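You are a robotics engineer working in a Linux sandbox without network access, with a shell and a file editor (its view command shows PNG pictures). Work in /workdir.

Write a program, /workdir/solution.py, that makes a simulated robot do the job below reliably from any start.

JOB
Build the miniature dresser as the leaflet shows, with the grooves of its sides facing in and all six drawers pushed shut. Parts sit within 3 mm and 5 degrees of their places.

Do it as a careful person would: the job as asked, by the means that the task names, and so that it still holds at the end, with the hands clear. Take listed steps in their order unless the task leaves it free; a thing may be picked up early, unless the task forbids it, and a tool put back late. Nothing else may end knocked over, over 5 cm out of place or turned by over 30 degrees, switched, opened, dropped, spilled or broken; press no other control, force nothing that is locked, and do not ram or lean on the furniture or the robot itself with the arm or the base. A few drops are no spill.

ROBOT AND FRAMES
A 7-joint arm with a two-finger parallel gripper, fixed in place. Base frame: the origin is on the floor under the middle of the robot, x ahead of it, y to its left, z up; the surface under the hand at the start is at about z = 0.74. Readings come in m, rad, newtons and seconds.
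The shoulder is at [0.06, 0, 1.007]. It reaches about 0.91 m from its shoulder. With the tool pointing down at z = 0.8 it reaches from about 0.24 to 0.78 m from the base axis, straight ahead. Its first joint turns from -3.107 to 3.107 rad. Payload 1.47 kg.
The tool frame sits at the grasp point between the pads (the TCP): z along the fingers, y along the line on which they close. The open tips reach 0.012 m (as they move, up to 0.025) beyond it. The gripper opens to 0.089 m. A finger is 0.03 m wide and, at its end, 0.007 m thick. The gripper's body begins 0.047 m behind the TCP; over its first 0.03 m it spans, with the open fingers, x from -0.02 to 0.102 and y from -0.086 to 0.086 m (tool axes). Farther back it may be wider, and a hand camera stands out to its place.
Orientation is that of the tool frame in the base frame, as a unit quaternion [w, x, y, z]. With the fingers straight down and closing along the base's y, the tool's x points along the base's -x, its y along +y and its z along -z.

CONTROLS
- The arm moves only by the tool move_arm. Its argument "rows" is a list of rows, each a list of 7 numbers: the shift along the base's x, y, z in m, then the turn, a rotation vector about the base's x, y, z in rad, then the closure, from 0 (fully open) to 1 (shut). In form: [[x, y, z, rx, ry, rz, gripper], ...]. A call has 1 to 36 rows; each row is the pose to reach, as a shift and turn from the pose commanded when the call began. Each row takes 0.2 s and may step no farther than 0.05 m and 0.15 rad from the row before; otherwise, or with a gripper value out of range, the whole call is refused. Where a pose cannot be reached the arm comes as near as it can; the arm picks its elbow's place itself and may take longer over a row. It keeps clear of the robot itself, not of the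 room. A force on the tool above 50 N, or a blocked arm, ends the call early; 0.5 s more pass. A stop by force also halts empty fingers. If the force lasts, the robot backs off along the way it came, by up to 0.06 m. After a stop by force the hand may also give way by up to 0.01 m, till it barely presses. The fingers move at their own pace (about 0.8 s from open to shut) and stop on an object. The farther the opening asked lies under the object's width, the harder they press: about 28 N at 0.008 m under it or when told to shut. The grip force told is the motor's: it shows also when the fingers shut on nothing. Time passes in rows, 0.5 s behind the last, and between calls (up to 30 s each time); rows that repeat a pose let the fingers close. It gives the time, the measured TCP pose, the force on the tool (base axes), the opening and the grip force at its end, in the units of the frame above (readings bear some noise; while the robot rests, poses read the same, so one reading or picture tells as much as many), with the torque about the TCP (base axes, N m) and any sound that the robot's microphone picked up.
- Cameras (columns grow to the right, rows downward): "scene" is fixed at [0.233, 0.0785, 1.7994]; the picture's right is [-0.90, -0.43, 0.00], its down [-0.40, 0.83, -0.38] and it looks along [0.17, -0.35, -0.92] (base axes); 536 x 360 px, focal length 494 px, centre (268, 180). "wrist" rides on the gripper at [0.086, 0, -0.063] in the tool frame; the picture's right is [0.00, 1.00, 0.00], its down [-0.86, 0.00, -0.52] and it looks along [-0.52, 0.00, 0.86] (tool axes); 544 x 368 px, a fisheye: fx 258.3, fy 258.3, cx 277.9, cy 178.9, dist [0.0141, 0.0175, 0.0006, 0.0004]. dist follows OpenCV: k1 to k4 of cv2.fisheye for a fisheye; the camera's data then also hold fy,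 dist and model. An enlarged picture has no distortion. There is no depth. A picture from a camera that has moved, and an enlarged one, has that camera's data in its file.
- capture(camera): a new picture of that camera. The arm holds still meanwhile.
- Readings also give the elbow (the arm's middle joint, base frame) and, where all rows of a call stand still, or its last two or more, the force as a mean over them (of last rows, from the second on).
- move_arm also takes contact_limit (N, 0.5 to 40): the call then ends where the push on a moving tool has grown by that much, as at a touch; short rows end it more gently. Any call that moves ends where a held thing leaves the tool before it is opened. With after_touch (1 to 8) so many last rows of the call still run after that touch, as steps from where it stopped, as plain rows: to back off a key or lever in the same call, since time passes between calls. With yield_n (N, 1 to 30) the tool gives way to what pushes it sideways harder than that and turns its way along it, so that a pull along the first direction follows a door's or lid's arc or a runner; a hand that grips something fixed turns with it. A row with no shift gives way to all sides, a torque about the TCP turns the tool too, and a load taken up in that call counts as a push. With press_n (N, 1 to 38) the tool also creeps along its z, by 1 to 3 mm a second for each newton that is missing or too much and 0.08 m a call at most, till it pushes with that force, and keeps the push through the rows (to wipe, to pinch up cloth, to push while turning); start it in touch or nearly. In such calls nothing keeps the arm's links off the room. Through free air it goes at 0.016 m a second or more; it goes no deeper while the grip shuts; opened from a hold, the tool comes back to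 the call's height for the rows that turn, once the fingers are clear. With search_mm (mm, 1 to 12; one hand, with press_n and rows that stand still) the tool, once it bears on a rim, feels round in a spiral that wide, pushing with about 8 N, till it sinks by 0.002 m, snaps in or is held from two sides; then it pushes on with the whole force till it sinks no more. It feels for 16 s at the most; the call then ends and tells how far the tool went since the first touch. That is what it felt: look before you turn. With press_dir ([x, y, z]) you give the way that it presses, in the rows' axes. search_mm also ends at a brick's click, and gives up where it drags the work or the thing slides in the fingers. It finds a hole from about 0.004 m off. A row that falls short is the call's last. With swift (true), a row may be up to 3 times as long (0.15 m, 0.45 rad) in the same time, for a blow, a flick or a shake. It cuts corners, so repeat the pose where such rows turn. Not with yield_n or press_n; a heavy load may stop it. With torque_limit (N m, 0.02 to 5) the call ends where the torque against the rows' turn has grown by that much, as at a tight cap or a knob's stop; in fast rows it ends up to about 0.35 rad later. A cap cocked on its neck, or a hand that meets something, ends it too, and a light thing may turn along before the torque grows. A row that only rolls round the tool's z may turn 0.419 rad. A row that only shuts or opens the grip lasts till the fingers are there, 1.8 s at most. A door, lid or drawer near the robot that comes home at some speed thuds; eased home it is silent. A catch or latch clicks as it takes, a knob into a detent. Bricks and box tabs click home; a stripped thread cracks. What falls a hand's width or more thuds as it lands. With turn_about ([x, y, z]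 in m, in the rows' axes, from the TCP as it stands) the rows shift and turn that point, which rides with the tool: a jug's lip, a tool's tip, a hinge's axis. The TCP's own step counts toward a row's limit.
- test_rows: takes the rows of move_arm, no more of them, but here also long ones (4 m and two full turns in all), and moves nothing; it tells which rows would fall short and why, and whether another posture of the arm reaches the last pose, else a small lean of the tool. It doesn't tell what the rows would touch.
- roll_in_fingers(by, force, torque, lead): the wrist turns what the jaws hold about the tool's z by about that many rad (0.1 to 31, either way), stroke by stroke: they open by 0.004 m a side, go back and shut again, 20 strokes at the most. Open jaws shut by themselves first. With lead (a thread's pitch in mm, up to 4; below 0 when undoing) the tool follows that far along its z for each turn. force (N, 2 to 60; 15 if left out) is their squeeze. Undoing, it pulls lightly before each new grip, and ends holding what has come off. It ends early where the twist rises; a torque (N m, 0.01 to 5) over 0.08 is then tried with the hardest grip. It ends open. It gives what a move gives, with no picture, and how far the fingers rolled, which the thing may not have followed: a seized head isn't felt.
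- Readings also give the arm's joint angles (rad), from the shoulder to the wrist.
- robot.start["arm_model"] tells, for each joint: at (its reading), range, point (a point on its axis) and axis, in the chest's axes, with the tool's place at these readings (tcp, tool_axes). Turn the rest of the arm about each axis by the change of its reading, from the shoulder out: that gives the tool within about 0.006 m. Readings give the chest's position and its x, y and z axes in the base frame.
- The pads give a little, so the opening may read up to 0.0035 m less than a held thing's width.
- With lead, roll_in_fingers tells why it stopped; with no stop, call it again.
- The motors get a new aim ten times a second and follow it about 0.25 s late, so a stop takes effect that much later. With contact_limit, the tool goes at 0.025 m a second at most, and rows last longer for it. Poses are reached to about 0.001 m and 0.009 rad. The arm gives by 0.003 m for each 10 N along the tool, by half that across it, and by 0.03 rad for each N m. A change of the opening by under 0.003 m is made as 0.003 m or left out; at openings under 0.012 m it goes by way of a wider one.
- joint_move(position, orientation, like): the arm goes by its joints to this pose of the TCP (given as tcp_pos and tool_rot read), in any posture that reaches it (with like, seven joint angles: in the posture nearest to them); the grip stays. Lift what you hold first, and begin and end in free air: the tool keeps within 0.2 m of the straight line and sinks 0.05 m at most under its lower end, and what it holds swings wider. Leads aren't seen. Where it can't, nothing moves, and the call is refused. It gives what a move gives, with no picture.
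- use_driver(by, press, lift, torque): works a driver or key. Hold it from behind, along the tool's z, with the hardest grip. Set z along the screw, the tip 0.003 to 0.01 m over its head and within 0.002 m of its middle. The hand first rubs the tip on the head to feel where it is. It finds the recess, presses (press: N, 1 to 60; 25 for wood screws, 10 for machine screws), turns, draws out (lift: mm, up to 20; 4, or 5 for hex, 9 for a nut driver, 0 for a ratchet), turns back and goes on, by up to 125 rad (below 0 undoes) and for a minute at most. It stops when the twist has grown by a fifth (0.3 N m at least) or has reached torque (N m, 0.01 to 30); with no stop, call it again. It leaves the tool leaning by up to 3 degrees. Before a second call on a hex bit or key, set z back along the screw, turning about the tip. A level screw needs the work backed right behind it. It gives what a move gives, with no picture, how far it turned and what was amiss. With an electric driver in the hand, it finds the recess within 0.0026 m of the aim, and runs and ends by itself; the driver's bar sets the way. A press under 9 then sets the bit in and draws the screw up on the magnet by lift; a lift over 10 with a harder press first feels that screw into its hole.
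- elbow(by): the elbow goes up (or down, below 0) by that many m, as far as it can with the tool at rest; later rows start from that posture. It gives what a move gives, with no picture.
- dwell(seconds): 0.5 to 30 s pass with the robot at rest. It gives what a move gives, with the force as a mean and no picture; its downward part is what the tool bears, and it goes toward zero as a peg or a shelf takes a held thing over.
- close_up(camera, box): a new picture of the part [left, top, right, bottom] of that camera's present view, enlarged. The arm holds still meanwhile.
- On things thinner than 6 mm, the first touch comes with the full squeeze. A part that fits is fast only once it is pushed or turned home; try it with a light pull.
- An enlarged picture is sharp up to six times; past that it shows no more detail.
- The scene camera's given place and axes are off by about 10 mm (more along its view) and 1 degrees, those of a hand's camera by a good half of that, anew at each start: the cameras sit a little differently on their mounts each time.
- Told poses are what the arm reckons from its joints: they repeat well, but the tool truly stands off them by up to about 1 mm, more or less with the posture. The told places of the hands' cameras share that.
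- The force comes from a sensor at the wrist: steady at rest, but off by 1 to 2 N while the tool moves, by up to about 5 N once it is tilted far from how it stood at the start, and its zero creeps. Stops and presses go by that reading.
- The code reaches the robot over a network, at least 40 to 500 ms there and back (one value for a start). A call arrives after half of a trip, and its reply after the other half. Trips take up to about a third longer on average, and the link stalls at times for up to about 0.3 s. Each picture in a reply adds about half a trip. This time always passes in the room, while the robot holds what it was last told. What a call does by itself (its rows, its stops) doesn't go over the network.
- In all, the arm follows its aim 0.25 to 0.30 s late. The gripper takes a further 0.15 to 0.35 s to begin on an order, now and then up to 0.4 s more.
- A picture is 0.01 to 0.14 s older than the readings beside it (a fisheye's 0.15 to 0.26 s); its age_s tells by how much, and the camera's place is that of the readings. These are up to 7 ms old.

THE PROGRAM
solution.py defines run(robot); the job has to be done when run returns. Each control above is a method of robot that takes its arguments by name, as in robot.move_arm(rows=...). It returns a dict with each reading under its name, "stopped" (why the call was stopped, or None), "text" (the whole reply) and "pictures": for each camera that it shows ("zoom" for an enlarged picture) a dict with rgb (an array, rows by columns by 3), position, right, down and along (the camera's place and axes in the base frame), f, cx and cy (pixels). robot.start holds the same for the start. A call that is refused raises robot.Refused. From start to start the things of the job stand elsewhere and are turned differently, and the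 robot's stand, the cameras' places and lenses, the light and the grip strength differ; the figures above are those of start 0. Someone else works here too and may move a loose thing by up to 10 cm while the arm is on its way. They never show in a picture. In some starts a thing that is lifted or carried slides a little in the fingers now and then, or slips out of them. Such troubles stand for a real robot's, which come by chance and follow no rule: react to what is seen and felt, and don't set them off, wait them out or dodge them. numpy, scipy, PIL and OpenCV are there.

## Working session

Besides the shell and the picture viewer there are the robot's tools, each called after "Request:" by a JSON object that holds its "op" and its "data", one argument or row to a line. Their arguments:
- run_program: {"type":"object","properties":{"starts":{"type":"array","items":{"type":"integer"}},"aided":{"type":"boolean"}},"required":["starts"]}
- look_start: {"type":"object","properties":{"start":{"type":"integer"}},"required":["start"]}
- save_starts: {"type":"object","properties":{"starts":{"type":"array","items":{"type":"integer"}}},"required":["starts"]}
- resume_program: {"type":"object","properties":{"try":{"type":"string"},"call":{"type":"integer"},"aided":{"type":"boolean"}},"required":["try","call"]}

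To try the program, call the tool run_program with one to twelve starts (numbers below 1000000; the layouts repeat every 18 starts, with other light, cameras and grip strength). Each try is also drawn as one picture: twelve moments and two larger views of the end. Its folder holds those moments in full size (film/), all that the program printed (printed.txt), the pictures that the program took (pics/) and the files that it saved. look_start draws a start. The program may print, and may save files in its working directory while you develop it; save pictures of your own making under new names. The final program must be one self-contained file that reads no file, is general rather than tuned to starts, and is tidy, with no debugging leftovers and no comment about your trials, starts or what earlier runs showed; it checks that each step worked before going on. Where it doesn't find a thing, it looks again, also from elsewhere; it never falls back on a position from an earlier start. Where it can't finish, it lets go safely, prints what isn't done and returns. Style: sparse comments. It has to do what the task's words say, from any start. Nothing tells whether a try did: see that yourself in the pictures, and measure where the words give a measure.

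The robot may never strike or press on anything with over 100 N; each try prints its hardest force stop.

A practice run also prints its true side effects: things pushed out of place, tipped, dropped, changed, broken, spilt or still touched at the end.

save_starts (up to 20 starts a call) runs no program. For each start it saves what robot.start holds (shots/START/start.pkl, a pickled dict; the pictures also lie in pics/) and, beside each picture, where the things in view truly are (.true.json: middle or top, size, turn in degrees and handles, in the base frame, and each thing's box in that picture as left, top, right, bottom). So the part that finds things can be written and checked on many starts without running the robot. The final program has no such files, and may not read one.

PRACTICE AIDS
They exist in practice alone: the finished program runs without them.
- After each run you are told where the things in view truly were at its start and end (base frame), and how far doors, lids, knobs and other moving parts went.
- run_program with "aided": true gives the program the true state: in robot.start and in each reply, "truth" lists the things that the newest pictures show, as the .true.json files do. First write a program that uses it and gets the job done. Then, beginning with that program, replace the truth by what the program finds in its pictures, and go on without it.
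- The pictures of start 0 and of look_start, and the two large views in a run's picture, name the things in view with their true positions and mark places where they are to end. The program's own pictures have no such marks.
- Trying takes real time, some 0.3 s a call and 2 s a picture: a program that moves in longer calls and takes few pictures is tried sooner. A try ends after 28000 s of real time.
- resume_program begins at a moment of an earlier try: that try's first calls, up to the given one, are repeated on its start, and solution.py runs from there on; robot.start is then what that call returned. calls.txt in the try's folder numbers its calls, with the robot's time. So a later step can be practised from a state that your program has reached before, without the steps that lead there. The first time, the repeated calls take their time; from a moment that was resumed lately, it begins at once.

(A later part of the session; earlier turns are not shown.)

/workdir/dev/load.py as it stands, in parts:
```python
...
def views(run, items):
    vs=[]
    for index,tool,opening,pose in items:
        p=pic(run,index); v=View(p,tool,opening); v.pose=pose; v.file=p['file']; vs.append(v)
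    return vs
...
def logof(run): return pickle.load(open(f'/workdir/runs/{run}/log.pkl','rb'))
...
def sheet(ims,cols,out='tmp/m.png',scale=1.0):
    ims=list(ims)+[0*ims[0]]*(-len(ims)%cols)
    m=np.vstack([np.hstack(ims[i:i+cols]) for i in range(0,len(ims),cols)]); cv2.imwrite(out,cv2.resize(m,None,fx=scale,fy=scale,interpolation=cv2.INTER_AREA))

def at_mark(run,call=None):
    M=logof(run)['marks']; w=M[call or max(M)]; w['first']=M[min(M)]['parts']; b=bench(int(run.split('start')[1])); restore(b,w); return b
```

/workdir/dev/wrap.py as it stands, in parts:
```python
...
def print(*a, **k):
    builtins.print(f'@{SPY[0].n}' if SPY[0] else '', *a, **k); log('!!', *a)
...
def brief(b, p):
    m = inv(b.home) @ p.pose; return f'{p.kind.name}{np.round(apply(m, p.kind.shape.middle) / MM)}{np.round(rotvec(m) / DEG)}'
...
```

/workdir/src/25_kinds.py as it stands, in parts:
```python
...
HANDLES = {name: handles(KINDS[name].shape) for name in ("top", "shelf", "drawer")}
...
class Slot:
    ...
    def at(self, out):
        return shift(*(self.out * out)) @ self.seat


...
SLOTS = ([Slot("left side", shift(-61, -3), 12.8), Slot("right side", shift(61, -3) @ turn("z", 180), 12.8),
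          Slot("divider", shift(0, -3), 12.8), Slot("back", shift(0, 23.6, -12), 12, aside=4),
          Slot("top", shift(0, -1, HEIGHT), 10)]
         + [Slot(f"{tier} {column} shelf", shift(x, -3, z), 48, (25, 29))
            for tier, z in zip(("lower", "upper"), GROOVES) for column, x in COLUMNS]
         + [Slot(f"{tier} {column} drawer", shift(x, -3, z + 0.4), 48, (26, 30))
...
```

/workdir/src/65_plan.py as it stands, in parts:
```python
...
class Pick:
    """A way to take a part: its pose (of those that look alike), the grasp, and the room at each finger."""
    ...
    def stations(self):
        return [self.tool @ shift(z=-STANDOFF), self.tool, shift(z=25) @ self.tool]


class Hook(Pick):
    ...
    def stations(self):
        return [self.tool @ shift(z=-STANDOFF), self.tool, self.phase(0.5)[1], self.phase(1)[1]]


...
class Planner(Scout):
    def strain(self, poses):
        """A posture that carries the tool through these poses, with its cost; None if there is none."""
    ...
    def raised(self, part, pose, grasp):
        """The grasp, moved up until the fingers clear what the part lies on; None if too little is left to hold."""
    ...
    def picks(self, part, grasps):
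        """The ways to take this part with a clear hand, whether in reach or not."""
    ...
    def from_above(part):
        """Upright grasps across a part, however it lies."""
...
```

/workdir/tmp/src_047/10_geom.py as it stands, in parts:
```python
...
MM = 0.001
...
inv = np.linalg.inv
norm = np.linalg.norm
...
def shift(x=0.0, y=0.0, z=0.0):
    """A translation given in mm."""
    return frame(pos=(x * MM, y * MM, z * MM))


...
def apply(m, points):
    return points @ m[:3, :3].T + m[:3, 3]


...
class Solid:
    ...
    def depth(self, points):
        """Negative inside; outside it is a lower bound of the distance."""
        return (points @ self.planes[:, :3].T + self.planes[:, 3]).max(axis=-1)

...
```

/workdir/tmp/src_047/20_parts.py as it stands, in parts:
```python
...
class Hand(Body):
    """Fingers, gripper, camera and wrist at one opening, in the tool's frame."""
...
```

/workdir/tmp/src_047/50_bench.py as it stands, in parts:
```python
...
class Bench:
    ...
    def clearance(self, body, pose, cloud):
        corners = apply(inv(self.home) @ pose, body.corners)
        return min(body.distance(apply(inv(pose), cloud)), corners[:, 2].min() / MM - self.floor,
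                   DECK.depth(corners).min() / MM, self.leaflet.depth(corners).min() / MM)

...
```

Request:
{"op": "run_program", "data": {
  "starts": [0,1,2,3,4,5],
  "aided": true
}}

```text
start 0: the program ran to its end; ended at 712 s after 371 calls; force stops 0; side effects: none; picture: runs/048_start0/film.png
truly, at the start (base frame, m): dresser side middle [0.506, -0.152, 0.805], turned -135.0 degrees; dresser divider middle [0.552, -0.106, 0.805], turned -135.0 degrees; dresser side middle [0.597, -0.06, 0.805], turned 45.0 degrees; dresser back middle [0.652, -0.129, 0.8], turned -135.0 degrees; dresser top middle [0.45, -0.062, 0.762], turned -135.0 degrees; gallery rail middle [0.576, 0.039, 0.763], turned -135.0 degrees; drawer shelf middle [0.23, -0.279, 0.76], turned -135.0 degrees; drawer shelf middle [0.173, -0.336, 0.76], turned -135.0 degrees; drawer shelf middle [0.117, -0.392, 0.76], turned -135.0 degrees; drawer shelf middle [0.06, -0.449, 0.76], turned -135.0 degrees; miniature drawer middle [0.336, -0.493, 0.762], turned -139.0 degrees; miniature drawer middle [0.061, -0.344, 0.76], turned 50.0 degrees; miniature drawer middle [0.2, -0.603, 0.762], turned 15.0 degrees; miniature drawer middle [0.545, -0.204, 0.762], turned 136.0 degrees; miniature drawer middle [0.23, -0.419, 0.762], turned -150.0 degrees; miniature drawer middle [0.094, -0.533, 0.762], turned -85.0 degrees
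truly, at the end (base frame, m): dresser side middle [0.392, -0.337, 0.813], turned 44.0 degrees; dresser divider middle [0.583, -0.096, 0.765], turned -50.0 degrees; dresser side middle [0.478, -0.251, 0.813], turned -135.0 degrees; dresser back middle [0.651, -0.128, 0.8], turned -135.0 degrees; dresser top middle [0.453, -0.06, 0.762], turned -135.0 degrees; gallery rail middle [0.576, 0.039, 0.763], turned -135.0 degrees; drawer shelf middle [0.23, -0.279, 0.76], turned -135.0 degrees; drawer shelf middle [0.173, -0.336, 0.76], turned -135.0 degrees; drawer shelf middle [0.117, -0.392, 0.76], turned -135.0 degrees; drawer shelf middle [0.06, -0.449, 0.76], turned -135.0 degrees; miniature drawer middle [0.336, -0.493, 0.762], turned -139.0 degrees; miniature drawer middle [0.061, -0.344, 0.76], turned 49.0 degrees; miniature drawer middle [0.2, -0.603, 0.762], turned 15.0 degrees; miniature drawer middle [0.326, -0.398, 0.762], turned 135.0 degrees; miniature drawer middle [0.23, -0.419, 0.762], turned -150.0 degrees; miniature drawer middle [0.094, -0.533, 0.762], turned -85.0 degrees
@109 DROP left side [-92. -18. 122.]
@109 left side: the arm was stopped on its way (dropped)
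@192 DROP right side [   0. -170.  168.]
@192 right side: the arm was stopped on its way (dropped)
@261 DROP divider [-180.  -39.  193.]
@261 divider: the arm was stopped on its way (dropped)
@305 divider: no divider can be brought to its place
@320 divider: no divider can be brought to its place
@332 divider: no divider can be brought to its place
@344 divider: no divider can be brought to its place
@357 divider: no divider can be brought to its place
@369 divider: no divider can be brought to its place
@369 FAILED the divider couldn't be fitted
@369 drift [0.14 0.28] -0.2
@370 Not done: divider, back, top, lower left shelf, lower right shelf, upper left shelf, upper right shelf, bottom left drawer, bottom right drawer, middle left drawer, middle right drawer, upper left drawer, upper right drawer, rail.
@370 t 712.1

start 1: the program ran to its end; ended at 697 s after 336 calls; force stops 0; side effects: none; picture: runs/048_start1/film.png
truly, at the start (base frame, m): dresser side middle [0.223, 0.576, 0.805], turned -45.0 degrees; dresser divider middle [0.177, 0.622, 0.805], turned -45.0 degrees; dresser side middle [0.131, 0.668, 0.805], turned 135.0 degrees; dresser back middle [0.2, 0.723, 0.8], turned -45.0 degrees; dresser top middle [0.132, 0.521, 0.762], turned -45.0 degrees; gallery rail middle [0.032, 0.647, 0.763], turned -45.0 degrees; drawer shelf middle [0.35, 0.301, 0.76], turned -45.0 degrees; drawer shelf middle [0.407, 0.244, 0.76], turned -45.0 degrees; drawer shelf middle [0.463, 0.187, 0.76], turned -45.0 degrees; drawer shelf middle [0.52, 0.131, 0.76], turned -45.0 degrees; miniature drawer middle [0.625, 0.165, 0.761], turned 104.0 degrees; miniature drawer middle [0.582, 0.371, 0.762], turned -66.0 degrees; miniature drawer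 middle [0.676, 0.249, 0.762], turned -180.0 degrees; miniature drawer middle [0.438, 0.342, 0.762], turned 2.0 degrees; miniature drawer middle [0.276, 0.335, 0.762], turned 110.0 degrees; miniature drawer middle [0.542, 0.226, 0.762], turned -137.0 degrees
truly, at the end (base frame, m): dresser side middle [0.205, 0.57, 0.764], turned -135.0 degrees; dresser divider middle [0.173, 0.626, 0.805], turned -45.0 degrees; dresser side middle [0.319, 0.547, 0.813], turned -44.0 degrees; dresser back middle [0.198, 0.722, 0.8], turned -45.0 degrees; dresser top middle [0.131, 0.521, 0.762], turned -44.0 degrees; gallery rail middle [0.032, 0.647, 0.763], turned -45.0 degrees; drawer shelf middle [0.35, 0.301, 0.76], turned -45.0 degrees; drawer shelf middle [0.407, 0.244, 0.76], turned -45.0 degrees; drawer shelf middle [0.463, 0.187, 0.76], turned -45.0 degrees; drawer shelf middle [0.52, 0.131, 0.76], turned -45.0 degrees; miniature drawer middle [0.625, 0.165, 0.761], turned 105.0 degrees; miniature drawer middle [0.582, 0.371, 0.762], turned -66.0 degrees; miniature drawer middle [0.676, 0.249, 0.762], turned -180.0 degrees; miniature drawer middle [0.459, 0.345, 0.762], turned 15.0 degrees; miniature drawer middle [0.236, 0.399, 0.762], turned 105.0 degrees; miniature drawer middle [0.542, 0.226, 0.762], turned -137.0 degrees
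@105 DROP left side [-60.  -3.  71.]
@105 left side: the arm didn't get there (dropped)
@179 DROP right side [-115.  -39.  194.]
@179 right side: the arm was stopped on its way (dropped)
@237 right side: no side can be brought to its place
@250 right side: no side can be brought to its place
@262 right side: no side can be brought to its place
@274 right side: no side can be brought to its place
@286 right side: no side can be brought to its place
@335 right side: no side can be brought to its place
@335 FAILED the right side couldn't be fitted
@335 drift [ 0.59 -2.24] 0.4
@336 Not done: right side, divider, back, top, lower left shelf, lower right shelf, upper left shelf, upper right shelf, bottom left drawer, bottom right drawer, middle left drawer, middle right drawer, upper left drawer, upper right drawer, rail.
@336 t 696.6

start 2: the program ran to its end; ended at 687 s after 342 calls; force stops 0; side effects: none; picture: runs/048_start2/film.png
truly, at the start (base frame, m): dresser side middle [0.415, 0.35, 0.805], turned -90.0 degrees; dresser divider middle [0.415, 0.415, 0.805], turned -90.0 degrees; dresser side middle [0.415, 0.48, 0.805], turned 90.0 degrees; dresser back middle [0.502, 0.47, 0.8], turned -90.0 degrees; dresser top middle [0.312, 0.375, 0.762], turned -90.0 degrees; gallery rail middle [0.33, 0.535, 0.763], turned -90.0 degrees; drawer shelf middle [0.31, 0.065, 0.76], turned -90.0 degrees; drawer shelf middle [0.31, -0.015, 0.76], turned -90.0 degrees; drawer shelf middle [0.31, -0.095, 0.76], turned -90.0 degrees; drawer shelf middle [0.31, -0.175, 0.76], turned -90.0 degrees; miniature drawer middle [0.518, 0.065, 0.762], turned -151.0 degrees; miniature drawer middle [0.262, 0.138, 0.762], turned 177.0 degrees; miniature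 drawer middle [0.576, -0.163, 0.76], turned -166.0 degrees; miniature drawer middle [0.413, -0.005, 0.762], turned -164.0 degrees; miniature drawer middle [0.432, -0.229, 0.76], turned -164.0 degrees; miniature drawer middle [0.399, -0.132, 0.762], turned 111.0 degrees
truly, at the end (base frame, m): dresser side middle [0.466, 0.139, 0.813], turned 90.0 degrees; dresser divider middle [0.465, 0.2, 0.813], turned -90.0 degrees; dresser side middle [0.465, 0.261, 0.813], turned -89.0 degrees; dresser back middle [0.5, 0.47, 0.8], turned -90.0 degrees; dresser top middle [0.312, 0.375, 0.762], turned -90.0 degrees; gallery rail middle [0.33, 0.535, 0.763], turned -90.0 degrees; drawer shelf middle [0.31, 0.065, 0.76], turned -90.0 degrees; drawer shelf middle [0.31, -0.015, 0.76], turned -90.0 degrees; drawer shelf middle [0.31, -0.095, 0.76], turned -90.0 degrees; drawer shelf middle [0.31, -0.175, 0.76], turned -90.0 degrees; miniature drawer middle [0.518, 0.065, 0.762], turned -151.0 degrees; miniature drawer middle [0.262, 0.138, 0.762], turned 177.0 degrees; miniature drawer middle [0.576, -0.163, 0.76], turned -166.0 degrees; miniature drawer middle [0.413, -0.005, 0.762], turned -164.0 degrees; miniature drawer middle [0.432, -0.229, 0.76], turned -164.0 degrees; miniature drawer middle [0.399, -0.132, 0.762], turned 111.0 degrees
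@106 DROP left side [-61.  -4.  71.]
@106 left side: the arm didn't get there (dropped)
@168 DROP right side [-98. -30. 194.]
@168 right side: the arm was stopped on its way (dropped)
@295 DROP divider [-216.  -53.  177.]
@295 divider: the arm was stopped on its way (dropped)
@341 drift [0.06 0.18] 0.4
@342 Not done: back, top, lower left shelf, lower right shelf, upper left shelf, upper right shelf, bottom left drawer, bottom right drawer, middle left drawer, middle right drawer, upper left drawer, upper right drawer, rail.
@342 t 687.3

start 3: the program ran to its end; ended at 685 s after 398 calls; force stops 0; side effects: none; picture: runs/048_start3/film.png
truly, at the start (base frame, m): dresser side middle [0.117, 0.612, 0.805], turned -45.0 degrees; dresser divider middle [0.071, 0.658, 0.805], turned -45.0 degrees; dresser side middle [0.025, 0.704, 0.805], turned 135.0 degrees; dresser back middle [0.094, 0.758, 0.8], turned -45.0 degrees; dresser top middle [0.026, 0.556, 0.762], turned -45.0 degrees; gallery rail middle [-0.074, 0.682, 0.763], turned -45.0 degrees; drawer shelf middle [0.244, 0.336, 0.76], turned -45.0 degrees; drawer shelf middle [0.301, 0.279, 0.76], turned -45.0 degrees; drawer shelf middle [0.357, 0.223, 0.76], turned -45.0 degrees; drawer shelf middle [0.414, 0.166, 0.76], turned -45.0 degrees; miniature drawer middle [0.378, 0.476, 0.762], turned 28.0 degrees; miniature drawer middle [0.142, 0.395, 0.762], turned -156.0 degrees; miniature drawer middle [0.459, 0.387, 0.762], turned 20.0 degrees; miniature drawer middle [0.216, 0.256, 0.76], turned 33.0 degrees; miniature drawer middle [0.397, 0.326, 0.762], turned -45.0 degrees; miniature drawer middle [0.546, 0.238, 0.762], turned -20.0 degrees
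truly, at the end (base frame, m): dresser side middle [0.172, 0.652, 0.753], turned 59.0 degrees; dresser divider middle [0.071, 0.658, 0.805], turned -45.0 degrees; dresser side middle [0.215, 0.584, 0.813], turned -45.0 degrees; dresser back middle [0.093, 0.757, 0.8], turned -45.0 degrees; dresser top middle [0.026, 0.556, 0.762], turned -45.0 degrees; gallery rail middle [-0.074, 0.682, 0.763], turned -45.0 degrees; drawer shelf middle [0.244, 0.336, 0.76], turned -45.0 degrees; drawer shelf middle [0.301, 0.279, 0.76], turned -45.0 degrees; drawer shelf middle [0.357, 0.223, 0.76], turned -45.0 degrees; drawer shelf middle [0.414, 0.166, 0.76], turned -45.0 degrees; miniature drawer middle [0.455, 0.25, 0.762], turned 15.0 degrees; miniature drawer middle [0.128, 0.435, 0.762], turned -165.0 degrees; miniature drawer middle [0.394, 0.442, 0.762], turned 15.0 degrees; miniature drawer middle [0.216, 0.256, 0.76], turned 33.0 degrees; miniature drawer middle [0.488, 0.368, 0.762], turned -45.0 degrees; miniature drawer middle [0.546, 0.238, 0.762], turned -20.0 degrees
@100 DROP left side [-61.  -3.  71.]
@100 left side: the arm didn't get there (dropped)
@288 right side: no side can be brought to its place
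@302 right side: no side can be brought to its place
@349 right side: no side can be brought to its place
@361 right side: no side can be brought to its place
@373 right side: no side can be brought to its place
@385 right side: no side can be brought to its place
@397 right side: no side can be brought to its place
@397 FAILED the right side couldn't be fitted
@397 drift [-0.25 -0.38] 0.0
@398 Not done: right side, divider, back, top, lower left shelf, lower right shelf, upper left shelf, upper right shelf, bottom left drawer, bottom right drawer, middle left drawer, middle right drawer, upper left drawer, upper right drawer, rail.
@398 t 685.3

start 4: the program ran to its end; ended at 762 s after 398 calls; force stops 0; side effects: none; picture: runs/048_start4/film.png
truly, at the start (base frame, m): dresser side middle [0.415, 0.25, 0.805], turned -90.0 degrees; dresser divider middle [0.415, 0.315, 0.805], turned -90.0 degrees; dresser side middle [0.415, 0.38, 0.805], turned 90.0 degrees; dresser back middle [0.502, 0.37, 0.8], turned -90.0 degrees; dresser top middle [0.312, 0.275, 0.762], turned -90.0 degrees; gallery rail middle [0.33, 0.435, 0.763], turned -90.0 degrees; drawer shelf middle [0.31, -0.035, 0.76], turned -90.0 degrees; drawer shelf middle [0.31, -0.115, 0.76], turned -90.0 degrees; drawer shelf middle [0.31, -0.195, 0.76], turned -90.0 degrees; drawer shelf middle [0.31, -0.275, 0.76], turned -90.0 degrees; miniature drawer middle [0.413, -0.069, 0.762], turned -94.0 degrees; miniature drawer middle [0.551, -0.157, 0.762], turned 77.0 degrees; miniature drawer middle [0.551, -0.282, 0.762], turned -85.0 degrees; miniature drawer middle [0.279, 0.081, 0.762], turned -161.0 degrees; miniature drawer middle [0.231, -0.038, 0.759], turned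 -35.0 degrees; miniature drawer middle [0.392, -0.25, 0.762], turned 175.0 degrees
truly, at the end (base frame, m): dresser side middle [0.465, 0.038, 0.813], turned 90.0 degrees; dresser divider middle [0.466, 0.099, 0.815], turned 90.0 degrees; dresser side middle [0.465, 0.16, 0.813], turned -90.0 degrees; dresser back middle [0.5, 0.37, 0.8], turned -90.0 degrees; dresser top middle [0.312, 0.275, 0.762], turned -90.0 degrees; gallery rail middle [0.33, 0.435, 0.763], turned -90.0 degrees; drawer shelf middle [0.31, -0.035, 0.76], turned -90.0 degrees; drawer shelf middle [0.31, -0.115, 0.76], turned -90.0 degrees; drawer shelf middle [0.31, -0.195, 0.76], turned -90.0 degrees; drawer shelf middle [0.31, -0.275, 0.76], turned -90.0 degrees; miniature drawer middle [0.413, -0.069, 0.762], turned -94.0 degrees; miniature drawer middle [0.551, -0.157, 0.762], turned 77.0 degrees; miniature drawer middle [0.551, -0.282, 0.762], turned -85.0 degrees; miniature drawer middle [0.279, 0.081, 0.762], turned -161.0 degrees; miniature drawer middle [0.231, -0.038, 0.759], turned -35.0 degrees; miniature drawer middle [0.392, -0.25, 0.762], turned 175.0 degrees
@103 DROP left side [-61.  -3.  72.]
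@103 left side: the arm didn't get there (dropped)
@166 DROP right side [-81. -24. 193.]
@166 right side: the arm was stopped on its way (dropped)
@243 right side: the side isn't where it was
@261 right side: the side isn't where it was
@332 DROP divider [-37.  -4. 193.]
@332 divider: the arm was stopped on its way (dropped)
@397 drift [ 1.2  -0.27] -0.1
@398 Not done: back, top, lower left shelf, lower right shelf, upper left shelf, upper right shelf, bottom left drawer, bottom right drawer, middle left drawer, middle right drawer, upper left drawer, upper right drawer, rail.
@398 t 761.9

start 5: the program ran to its end; ended at 676 s after 367 calls; force stops 0; side effects: none; picture: runs/048_start5/film.png
truly, at the start (base frame, m): dresser side middle [0.223, 0.576, 0.805], turned -45.0 degrees; dresser divider middle [0.177, 0.622, 0.805], turned -45.0 degrees; dresser side middle [0.131, 0.668, 0.805], turned 135.0 degrees; dresser back middle [0.2, 0.723, 0.8], turned -45.0 degrees; dresser top middle [0.132, 0.521, 0.762], turned -45.0 degrees; gallery rail middle [0.032, 0.647, 0.763], turned -45.0 degrees; drawer shelf middle [0.35, 0.301, 0.76], turned -45.0 degrees; drawer shelf middle [0.407, 0.244, 0.76], turned -45.0 degrees; drawer shelf middle [0.463, 0.187, 0.76], turned -45.0 degrees; drawer shelf middle [0.52, 0.131, 0.76], turned -45.0 degrees; miniature drawer middle [0.506, 0.421, 0.762], turned -45.0 degrees; miniature drawer middle [0.559, 0.379, 0.762], turned -39.0 degrees; miniature drawer middle [0.695, 0.261, 0.762], turned -153.0 degrees; miniature drawer middle [0.236, 0.386, 0.762], turned -79.0 degrees; miniature drawer middle [0.503, 0.29, 0.762], turned -45.0 degrees; miniature drawer middle [0.618, 0.174, 0.762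], turned 104.0 degrees
truly, at the end (base frame, m): dresser side middle [0.322, 0.548, 0.813], turned -45.0 degrees; dresser divider middle [0.365, 0.505, 0.813], turned -45.0 degrees; dresser side middle [0.408, 0.462, 0.813], turned 135.0 degrees; dresser back middle [0.198, 0.721, 0.8], turned -45.0 degrees; dresser top middle [0.131, 0.52, 0.762], turned -45.0 degrees; gallery rail middle [0.032, 0.647, 0.763], turned -45.0 degrees; drawer shelf middle [0.35, 0.301, 0.76], turned -45.0 degrees; drawer shelf middle [0.407, 0.244, 0.76], turned -45.0 degrees; drawer shelf middle [0.52, 0.131, 0.76], turned -45.0 degrees; miniature drawer middle [0.506, 0.421, 0.762], turned -45.0 degrees; miniature drawer middle [0.559, 0.379, 0.762], turned -39.0 degrees; miniature drawer middle [0.695, 0.261, 0.762], turned -153.0 degrees; miniature drawer middle [0.236, 0.386, 0.762], turned -79.0 degrees; miniature drawer middle [0.503, 0.29, 0.762], turned -45.0 degrees; miniature drawer middle [0.618, 0.174, 0.762], turned 104.0 degrees; dresser plinth middle [0.367, 0.507, 0.759], turned -45.0 degrees
@96 DROP left side [-61.  -3.  71.]
@96 left side: the arm didn't get there (dropped)
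@154 DROP right side [-171.   -7.  182.]
@154 right side: the arm was stopped on its way (dropped)
@305 DROP divider [-145.  -26.  195.]
@305 divider: the arm was stopped on its way (dropped)
@365 drift [0.5  1.26] -0.0
@367 Not done: back, top, lower left shelf, lower right shelf, upper left shelf, upper right shelf, bottom left drawer, bottom right drawer, middle left drawer, middle right drawer, upper left drawer, upper right drawer, rail.
@367 t 675.6
```

```bash
cd /workdir; cat > tmp/v.py <<'EOF'
import sys,cv2,glob,numpy as np
from dev.load import *
ims=[]
for run in sys.argv[1:]:
    R=logof(run)['reviews'][-1]
    vs=views(run,R['views'])[:3]
    ims+=[cv2.resize((255*(v.rgb[...,::-1]/255)**0.7).astype(np.uint8),(520,520)) for v in vs]+[np.zeros((520,520,3),np.uint8)]*(3-len(vs))
sheet(ims,3,scale=0.85)
EOF
python3 -m tmp.v 048_start0 048_start1 048_start3; for r in 0 1 3; do echo == $r; grep "mark\|!!\|take\|set down" runs/048_start$r/log.txt | cut -c1-130 | tail -32 | grep -v "make room\|mark"; done
```

```text
== 0
!! back out right side 4
  take divider[-215.  -53.   36.][0. 0. 0.] cost 0.46 room 9 g [ 0.  0. 81.] [ 0.  0. -1.] [-0.22  0.18  0.    2.02  0.    0.93 -1
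!! DROP divider [-180.  -39.  193.]
!! divider: the arm was stopped on its way (dropped)
  take drawer[-137.   11.   -7.][  1.  -0. -89.] cost 3.56 room 9 g [26.  0. 29.] [-0.71  0.   -0.71] [-0.37  0.11  0.06  2.51 -2.
  set down [154.1  -5.  -20. ]
!! divider: no divider can be brought to its place
!! divider: no divider can be brought to its place
!! divider: no divider can be brought to its place
!! divider: no divider can be brought to its place
!! divider: no divider can be brought to its place
!! divider: no divider can be brought to its place
!! FAILED the divider couldn't be fitted
!! drift [0.14 0.28] -0.2
!! Not done: divider, back, top, lower left shelf, lower right shelf, upper left shelf, upper right shelf, bottom left drawer, bot
!! t 712.1
== 1
  take drawer[165. -64.  -7.][ 0.  0. 47.] cost 0.11 room 9 g [ 0.  0. 32.] [ 0.  0. -1.] [ 0.74  0.3   0.    2.05  0.    0.79 -0.
  set down [146.45  12.05 -20.  ]
  take drawer[146.  12.  -7.][ 0. -0. 60.] cost 0.05 room 9 g [ 0.  0. 32.] [ 0.  0. -1.] [ 0.78  0.52  0.    1.7   0.    0.91 -1.
  set down [176.45 -47.95 -20.  ]
  take drawer[  57. -190.   -7.][  0.   1. 155.] cost 0.39 room 9 g [ 0.  0. 32.] [ 0.  0. -1.] [ 1.   -0.03 -0.    2.48  0.01  0.
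  set down [ -17.05 -173.55  -20.  ]
!! right side: no side can be brought to its place
!! right side: no side can be brought to its place
!! right side: no side can be brought to its place
!! right side: no side can be brought to its place
!! right side: no side can be brought to its place
!! right side: no side can be brought to its place
!! FAILED the right side couldn't be fitted
!! drift [ 0.59 -2.24] 0.4
!! Not done: right side, divider, back, top, lower left shelf, lower right shelf, upper left shelf, upper right shelf, bottom left
!! t 696.6
== 3
  take drawer[147. -48.  -6.][-0. -0. 60.] cost 0.04 room 9 g [ 0.  0. 32.] [ 0.  0. -1.] [ 0.99  0.23 -0.    2.14 -0.    0.77  2.
  set down [161.45  27.05 -20.  ]
  take drawer[250. -50.  -7.][-0.  0. -0.] cost 0.68 room 9 g [ 0.  0. 32.] [ 0.  0. -1.] [ 0.77  0.19  0.    2.2   0.    0.75 -0.
  set down [285.   44.1 -20. ]
!! right side: no side can be brought to its place
!! right side: no side can be brought to its place
!! right side: no side can be brought to its place
!! right side: no side can be brought to its place
!! right side: no side can be brought to its place
!! right side: no side can be brought to its place
!! right side: no side can be brought to its place
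!! FAILED the right side couldn't be fitted
!! drift [-0.25 -0.38] 0.0
!! Not done: right side, divider, back, top, lower left shelf, lower right shelf, upper left shelf, upper right shelf, bottom left
!! t 685.3
```

View /workdir/tmp/m.png

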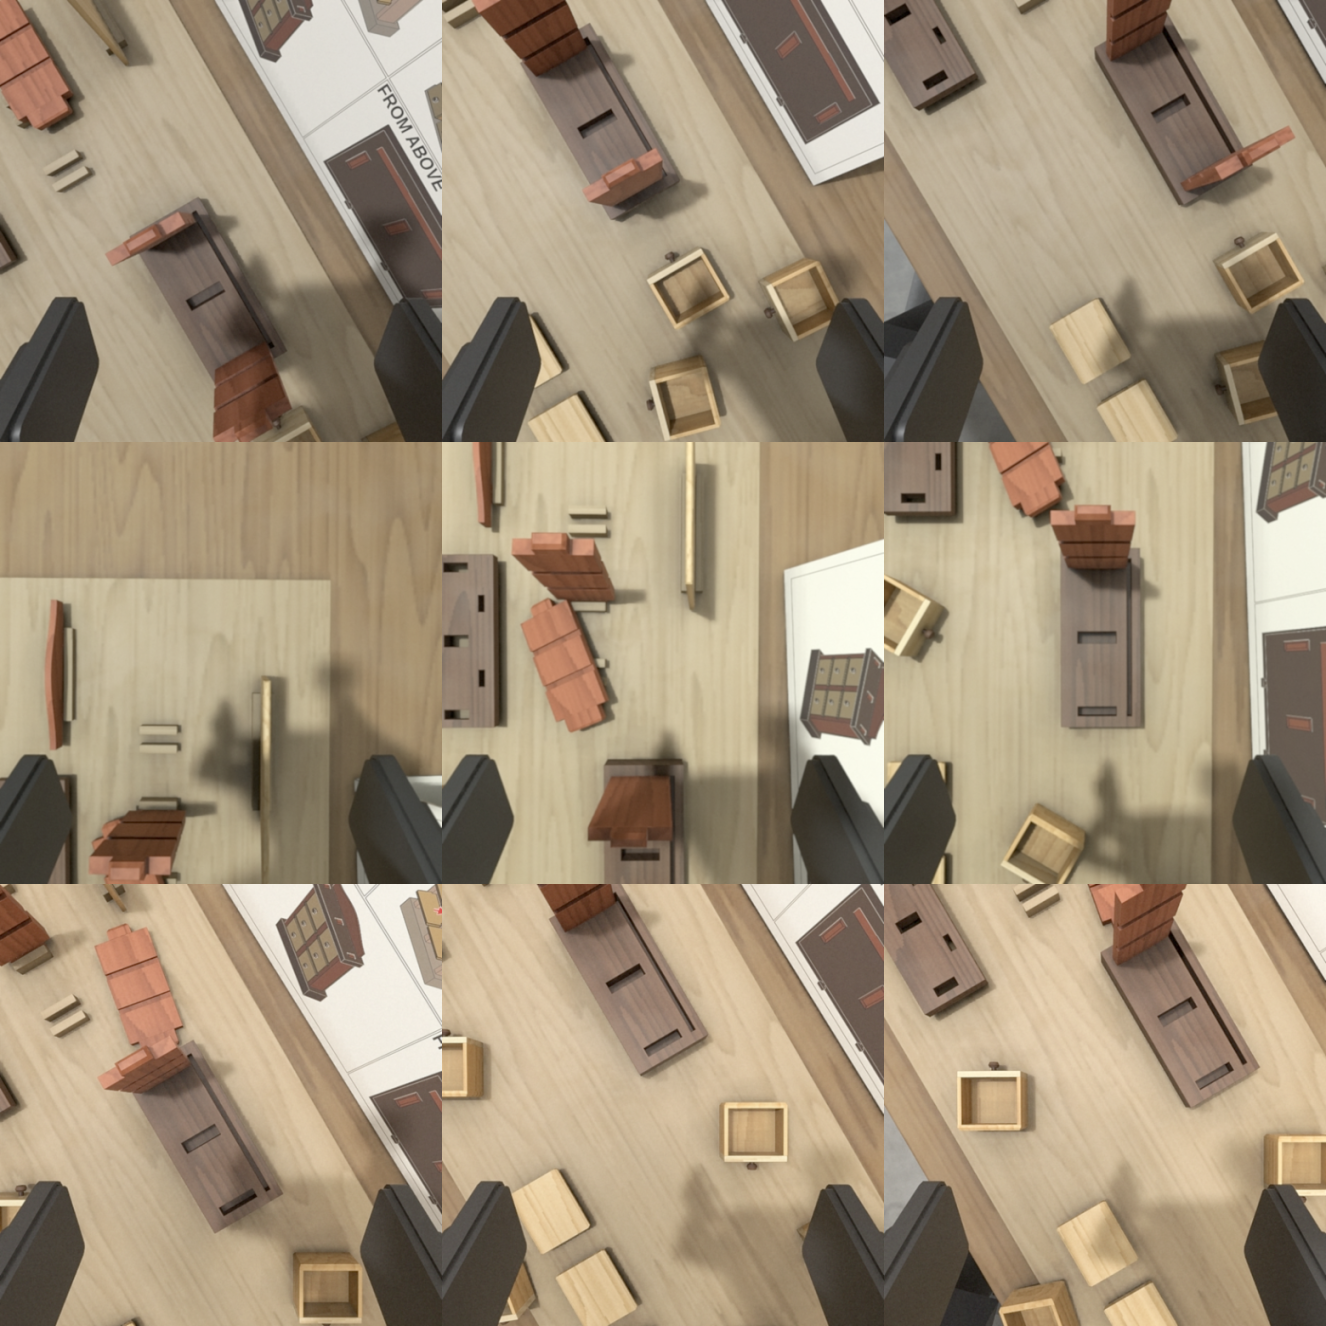

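```bash
cd /workdir; grep "mark\|!!\|take\|set down" runs/048_start3/log.txt | cut -c1-130 | head -32 | grep -v "make room\|mark"; cat > tmp/t.py <<'EOF'
from dev.load import *
for run in ('048_start0','048_start1','048_start3'):
    b=at_mark(run)
    slot=next(s for s in SLOTS if s not in b.done); 
    parts=[p for p in b.loose if p.kind is slot.kind]
    print(run,[brief(b,p) for p in parts], [np.round((inv(b.home)@p.pose)[:3,2],2) for p in parts])
    for part in parts:
      cloud,others=b.cloud(),b.cloud(part)
      for name,gs in (('handles',HANDLES[slot.kind.name]),('above',b.from_above(part))):
        for same in slot.kind.same[:1]:
          for g in gs:
            pose=part.pose@same; tool=pose@g.pose
            if tool[2,2]<-0.6:
                r=b.raised(part,pose,g)
                if r: tool=pose@r.pose
                print('   ',name,np.round(g.pose[:3,3]/MM),np.round((inv(b.home)@tool)[:3,0],1), round(g.width), r is not None, [round(float(b.clearance(Hand.at(g.width+7),tool@shift(z=-k),cloud)),1) for k in (0,25)], round(float(b.clearance(Hand.at(g.width),tool,others)),1), round(float(b.clearance(Hand.at(g.width+4),tool,cloud)),1), b.strain(Pick(part,pose,g,9,0).stations()) is not None)
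      print(len(list(b.picks(part,HANDLES[slot.kind.name]))), len(list(b.picks(part,b.from_above(part)))))
EOF
python3 -m tmp.t
```

```text
  take side[-149.  -54.   36.][-0.  0. -0.] cost 0.17 room 9 g [ 0.  0. 81.] [ 0.  0. -1.] [1.48 0.55 0.   1.48 0.   1.11 2.27]
!! DROP left side [-61.  -3.  71.]
!! left side: the arm didn't get there (dropped)
  take side[-279.  -55.   36.][ -0.  -0. 180.] cost 1.05 room 9 g [-3.  0. 81.] [ 0.21 -0.   -0.98] [ 1.55  0.73  0.03  1.23  0.15
  take drawer[127.  38.  -8.][ 1.  0. 73.] cost 0.20 room 9 g [ 0.  0. 32.] [ 0.  0. -1.] [0.99 0.48 0.   1.78 0.01 0.87 2.07]
  set down [146.45 -47.95 -20.  ]
  take drawer[146. -48.  -6.][ 0.  0. 60.] cost 0.06 room 9 g [ 0.  0. 32.] [ 0.  0. -1.] [0.99 0.22 0.   2.15 0.   0.77 2.3 ]
  set down [341.45 -62.95 -20.  ]
  take drawer[  26. -190.   -6.][  -0.   -0. -110.] cost 0.18 room 9 g [ 0.  0. 32.] [ 0.  0. -1.] [ 1.36 -0.02 -0.    2.47  0.01 
  set down [153.55 -52.05 -20.  ]
  take drawer[153. -52.  -7.][  -0.   -0. -120.] cost 0.13 room 9 g [ 0.  0. 32.] [ 0.  0. -1.] [ 0.98  0.21 -0.    2.17 -0.    0.
  set down [ -11.45 -172.05  -20.  ]
  take drawer[247.  34.  -7.][ 0.  0. 65.] cost 0.17 room 9 g [ 0.  0. 32.] [ 0.  0. -1.] [0.77 0.43 0.   1.85 0.01 0.86 1.99]
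  set down [146.45 -47.95 -20.  ]
  take drawer[147. -48.  -6.][-0. -0. 60.] cost 0.04 room 9 g [ 0.  0. 32.] [ 0.  0. -1.] [ 0.99  0.23 -0.    2.14 -0.    0.77  2.
  set down [161.45  27.05 -20.  ]
 048_start0 ['divider[-244.  -40.   -4.][ -0. -90.   1.]'] [array([-1.  , -0.  , -0.01])]
     handles [12. -0. 49.] [0.9 0.  0.3] 48 True [-5.1, -5.4] -2.0 -4.0 True
     handles [12. -0. 21.] [0.9 0.  0.3] 48 True [-5.3, -5.6] -2.2 -4.2 True
     handles [12. -0. 77.] [0.9 0.  0.3] 48 True [-5.1, -5.3] -1.9 -3.9 True
     handles [13. -0. 45.] [1. 0. 0.] 48 True [-5.3, -2.6] -2.2 -4.2 True
     handles [13. -0. 17.] [1. 0. 0.] 48 True [-5.7, -2.5] -2.3 -4.3 True
     handles [13. -0. 73.] [1. 0. 0.] 48 True [-5.1, -2.6] -2.0 -4.0 True
     handles [12. -0. 41.] [ 0.9  0.  -0.3] 48 True [-5.3, -5.8] -2.2 -4.2 True
     handles [12. -0. 13.] [ 0.9  0.  -0.3] 48 True [-5.3, -0.9] -2.3 -4.0 True
     handles [12. -0. 69.] [ 0.9  0.  -0.3] 48 True [-5.2, -5.7] -2.1 -4.0 True
     handles [12. -0. 49.] [-0.9 -0.  -0.3] 48 True [-5.1, -5.4] -2.0 -4.0 True
     handles [12. -0. 21.] [-0.9 -0.  -0.3] 48 True [-5.3, -5.6] -2.2 -4.2 True
     handles [12. -0. 77.] [-0.9 -0.  -0.3] 48 True [-5.1, -5.3] -1.9 -3.9 True
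     handles [13. -0. 45.] [-1. -0. -0.] 48 True [-5.3, -2.6] -2.2 -4.2 True
     handles [13. -0. 17.] [-1. -0. -0.] 48 True [-5.7, -2.5] -2.3 -4.3 True
     handles [13. -0. 73.] [-1. -0. -0.] 48 True [-5.1, -2.6] -2.0 -4.0 True
     handles [12. -0. 41.] [-0.9 -0.   0.3] 48 True [-5.3, -5.8] -2.2 -4.2 True
     handles [12. -0. 13.] [-0.9 -0.   0.3] 48 True [-5.3, -0.9] -2.3 -4.0 True
     handles [12. -0. 69.] [-0.9 -0.   0.3] 48 True [-5.2, -5.7] -2.1 -4.0 True
     above [18. -0. 44.] [-1. -0.  0.] 48 True [-4.8, 2.8] -1.3 -3.3 True
     above [18. -0. 44.] [ 1.  0. -0.] 48 True [-4.8, 2.8] -1.3 -3.3 True
     above [18. -0. 19.] [-1. -0.  0.] 48 True [-4.9, 2.9] -1.4 -3.4 True
     above [18. -0. 19.] [ 1.  0. -0.] 48 True [-4.9, 2.9] -1.4 -3.4 True
     above [18. -0. 68.] [-1. -0.  0.] 48 True [-4.7, 2.6] -1.2 -3.2 True
     above [18. -0. 68.] [ 1.  0. -0.] 48 True [-4.7, 2.6] -1.2 -3.2 True
 0 0
 048_start1 ['side[-158.  -70.   -5.][ 30. -91.   6.]'] [array([-0.92, -0.38, -0.11])]
     handles [12. -0. 49.] [0.9 0.3 0.4] 48 True [-6.1, -5.8] -4.7 -5.3 True
     handles [12. -0. 21.] [0.9 0.3 0.4] 48 True [-2.5, 7.7] -2.5 -2.5 True
     handles [12. -0. 77.] [0.9 0.3 0.4] 48 True [-15.0, -9.6] -14.6 -14.7 True
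     handles [13. -0. 45.] [0.9 0.4 0.1] 48 True [1.9, 10.2] 1.7 0.6 True
     handles [13. -0. 17.] [0.9 0.4 0.1] 48 True [-6.1, 6.6] -6.1 -6.1 True
     handles [13. -0. 73.] [0.9 0.4 0.1] 48 True [-7.5, 0.5] -5.5 -6.5 True
     handles [12. -0. 41.] [ 0.9  0.4 -0.2] 48 True [-10.9, -8.9] -10.9 -10.9 True
     handles [12. -0. 13.] [ 0.9  0.4 -0.2] 48 True [-12.1, -6.4] -12.1 -12.1 True
     handles [12. -0. 69.] [ 0.9  0.4 -0.2] 48 True [0.1, 5.0] -0.0 -0.5 True
     handles [12. -0. 49.] [-0.9 -0.3 -0.4] 48 False [-10.9, -9.7] -10.9 -10.9 True
     handles [12. -0. 21.] [-0.9 -0.3 -0.4] 48 False [-4.8, 2.0] -5.0 -4.9 True
     handles [12. -0. 77.] [-0.9 -0.3 -0.4] 48 False [-14.9, -11.1] -14.9 -14.9 True
     handles [13. -0. 45.] [-0.9 -0.4 -0.1] 48 True [1.9, 14.4] 1.7 0.6 True
     handles [13. -0. 17.] [-0.9 -0.4 -0.1] 48 True [1.9, 13.9] 1.7 1.3 True
     handles [13. -0. 73.] [-0.9 -0.4 -0.1] 48 False [-7.6, -4.4] -7.1 -7.0 True
     handles [12. -0. 41.] [-0.9 -0.4  0.2] 48 False [-5.4, 4.8] -5.7 -5.6 True
     handles [12. -0. 13.] [-0.9 -0.4  0.2] 48 True [1.9, 10.5] 1.7 1.0 True
     handles [12. -0. 69.] [-0.9 -0.4  0.2] 48 False [-8.5, 5.4] -8.7 -8.6 True
     above [11.  3. 42.] [-0.9 -0.4 -0. ] 49 True [-4.6, -3.7] -4.6 -4.6 True
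     above [11.  3. 42.] [0.9 0.4 0. ] 49 True [-0.2, -0.2] -0.2 -0.2 True
     above [11.  3. 18.] [-0.9 -0.4 -0. ] 49 True [-4.6, -1.9] -4.6 -4.6 True
     above [11.  3. 18.] [0.9 0.4 0. ] 49 True [-20.4, -10.2] -20.4 -20.4 True
     above [11.  3. 67.] [-0.9 -0.4 -0. ] 49 True [-11.1, -3.7] -11.1 -11.1 True
     above [11.  3. 67.] [0.9 0.4 0. ] 49 True [-11.1, -2.4] -11.1 -11.1 True
 1 0
 048_start3 ['side[-139.   14.  -16.][ -8. -90.  -8.]'] [array([-0.98,  0.17, -0.  ])]
     handles [12. -0. 49.] [ 0.9 -0.2  0.3] 48 True [-9.2, 2.3] -9.2 -9.2 False
     handles [12. -0. 21.] [ 0.9 -0.2  0.3] 48 True [-19.3, 4.4] -19.3 -19.3 False
     handles [12. -0. 77.] [ 0.9 -0.2  0.3] 48 True [-13.1, -9.9] -11.0 -11.6 False
     handles [13. -0. 45.] [ 1.  -0.2  0. ] 48 True [-18.6, -20.3] -18.6 -18.6 True
     handles [13. -0. 17.] [ 1.  -0.2  0. ] 48 True [-18.6, -20.3] -18.6 -18.6 True
     handles [13. -0. 73.] [ 1.  -0.2  0. ] 48 True [-1.2, -1.1] -1.2 -1.2 True
     handles [12. -0. 41.] [ 0.9 -0.2 -0.3] 48 True [-21.3, -19.7] -21.3 -21.3 True
     handles [12. -0. 13.] [ 0.9 -0.2 -0.3] 48 True [-26.1, -9.9] -26.1 -26.1 True
     handles [12. -0. 69.] [ 0.9 -0.2 -0.3] 48 True [-19.9, -20.5] -19.9 -19.9 True
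     handles [12. -0. 49.] [-0.9  0.2 -0.3] 48 True [-20.5, -21.3] -20.5 -20.5 False
     handles [12. -0. 21.] [-0.9  0.2 -0.3] 48 True [-21.4, -20.9] -21.4 -21.4 False
     handles [12. -0. 77.] [-0.9  0.2 -0.3] 48 True [-21.3, -17.9] -21.3 -21.3 False
     handles [13. -0. 45.] [-1.   0.2 -0. ] 48 True [-21.0, -4.1] -21.0 -21.0 True
     handles [13. -0. 17.] [-1.   0.2 -0. ] 48 True [-8.6, -4.1] -8.6 -8.6 True
     handles [13. -0. 73.] [-1.   0.2 -0. ] 48 True [-19.8, -4.1] -19.8 -19.8 True
     handles [12. -0. 41.] [-0.9  0.2  0.3] 48 True [-5.7, -5.5] -5.7 -5.7 True
     handles [12. -0. 13.] [-0.9  0.2  0.3] 48 True [-26.1, -9.9] -26.1 -26.1 True
     handles [12. -0. 69.] [-0.9  0.2  0.3] 48 True [-6.5, 14.6] -6.5 -6.5 True
     above [19. -0. 44.] [-1.   0.2  0. ] 48 True [-21.2, -4.1] -21.2 -21.2 True
     above [19. -0. 44.] [ 1.  -0.2 -0. ] 48 True [-18.8, -20.6] -18.8 -18.8 True
     above [19. -0. 19.] [-1.   0.2  0. ] 48 True [-10.3, -4.1] -10.3 -10.3 True
     above [19. -0. 19.] [ 1.  -0.2 -0. ] 48 True [-18.8, -20.6] -18.8 -18.8 True
     above [19. -0. 69.] [-1.   0.2  0. ] 48 True [-21.2, -4.2] -21.2 -21.2 True
     above [19. -0. 69.] [ 1.  -0.2 -0. ] 48 True [-4.8, -4.9] -4.8 -4.8 True
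 0 0
```

```bash
cd /workdir; cat > tmp/t.py <<'EOF'
from dev.load import *
for run in ('048_start0','048_start3'):
    b=at_mark(run)
    slot=next(s for s in SLOTS if s not in b.done); 
    part=[p for p in b.loose if p.kind is slot.kind][0]
    print([brief(b,p) for p in b.parts if norm(p.centre-part.centre)<0.16])
    for g in HANDLES[slot.kind.name]:
        tool=part.pose@g.pose
        if tool[2,2]<-0.95:
            tool=part.pose@b.raised(part,part.pose,g).pose
            H=Hand.at(g.width+7)
            for p in [b.base]+b.parts:
                if p is part: continue
                pts=apply(inv(tool)@p.pose,p.kind.bulk.skin)
                d=[s.depth(pts).min()/MM for s in H.solids]
                if min(d)<2: print(np.round(g.pose[:3,3]/MM),p.kind.name,int(np.argmin(d)),round(min(d),1),np.round(pts[H.solids[int(np.argmin(d))].depth(pts).argmin()]/MM))
EOF
python3 -m tmp.t
```

```text
 ['top[-177. -156.   -7.][ 0. -0. -0.]', 'rail[-334. -139.   -4.][0. 0. 0.]', 'divider[-244.  -40.   -4.][ -0. -90.   1.]', 'back[-270.   31.   31.][ -0.  -8. 180.]']
 [13. -0. 45.] back 8 -5.3 [ 12. -64. -69.]
 [13. -0. 17.] back 8 -5.7 [ 13. -64. -71.]
 [13. -0. 73.] back 8 -5.1 [ 10. -64. -69.]
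 [13. -0. 45.] back 8 -5.3 [-12.  64. -69.]
 [13. -0. 17.] back 8 -5.7 [-13.  64. -71.]
 [13. -0. 73.] back 8 -5.1 [-10.  64. -69.]
 ['side[-61.  -3.  44.][-0. -0.  0.]', 'divider[-214.  -54.   36.][ 0.  0. -0.]', 'back[-270.   31.   30.][  0.  -8. 180.]', 'side[-139.   14.  -16.][ -8. -90.  -8.]']
 [13. -0. 45.] side 9 -18.6 [ 76.  -3. -66.]
 [13. -0. 17.] side 9 -18.6 [ 48.  -3. -66.]
 [13. -0. 73.] side 9 -1.2 [101. -19. -48.]
 [13. -0. 73.] divider 10 -0.2 [-41.  58. -77.]
 [13. -0. 73.] back 10 1.0 [-39.  -1. -76.]
 [13. -0. 45.] back 9 -21.0 [ 66.  -1. -69.]
 [13. -0. 17.] back 9 -8.6 [ 93.  -2. -74.]
 [13. -0. 73.] divider 10 -0.2 [ 41. -58. -77.]
 [13. -0. 73.] back 9 -19.8 [ 43.  -2. -70.]
```

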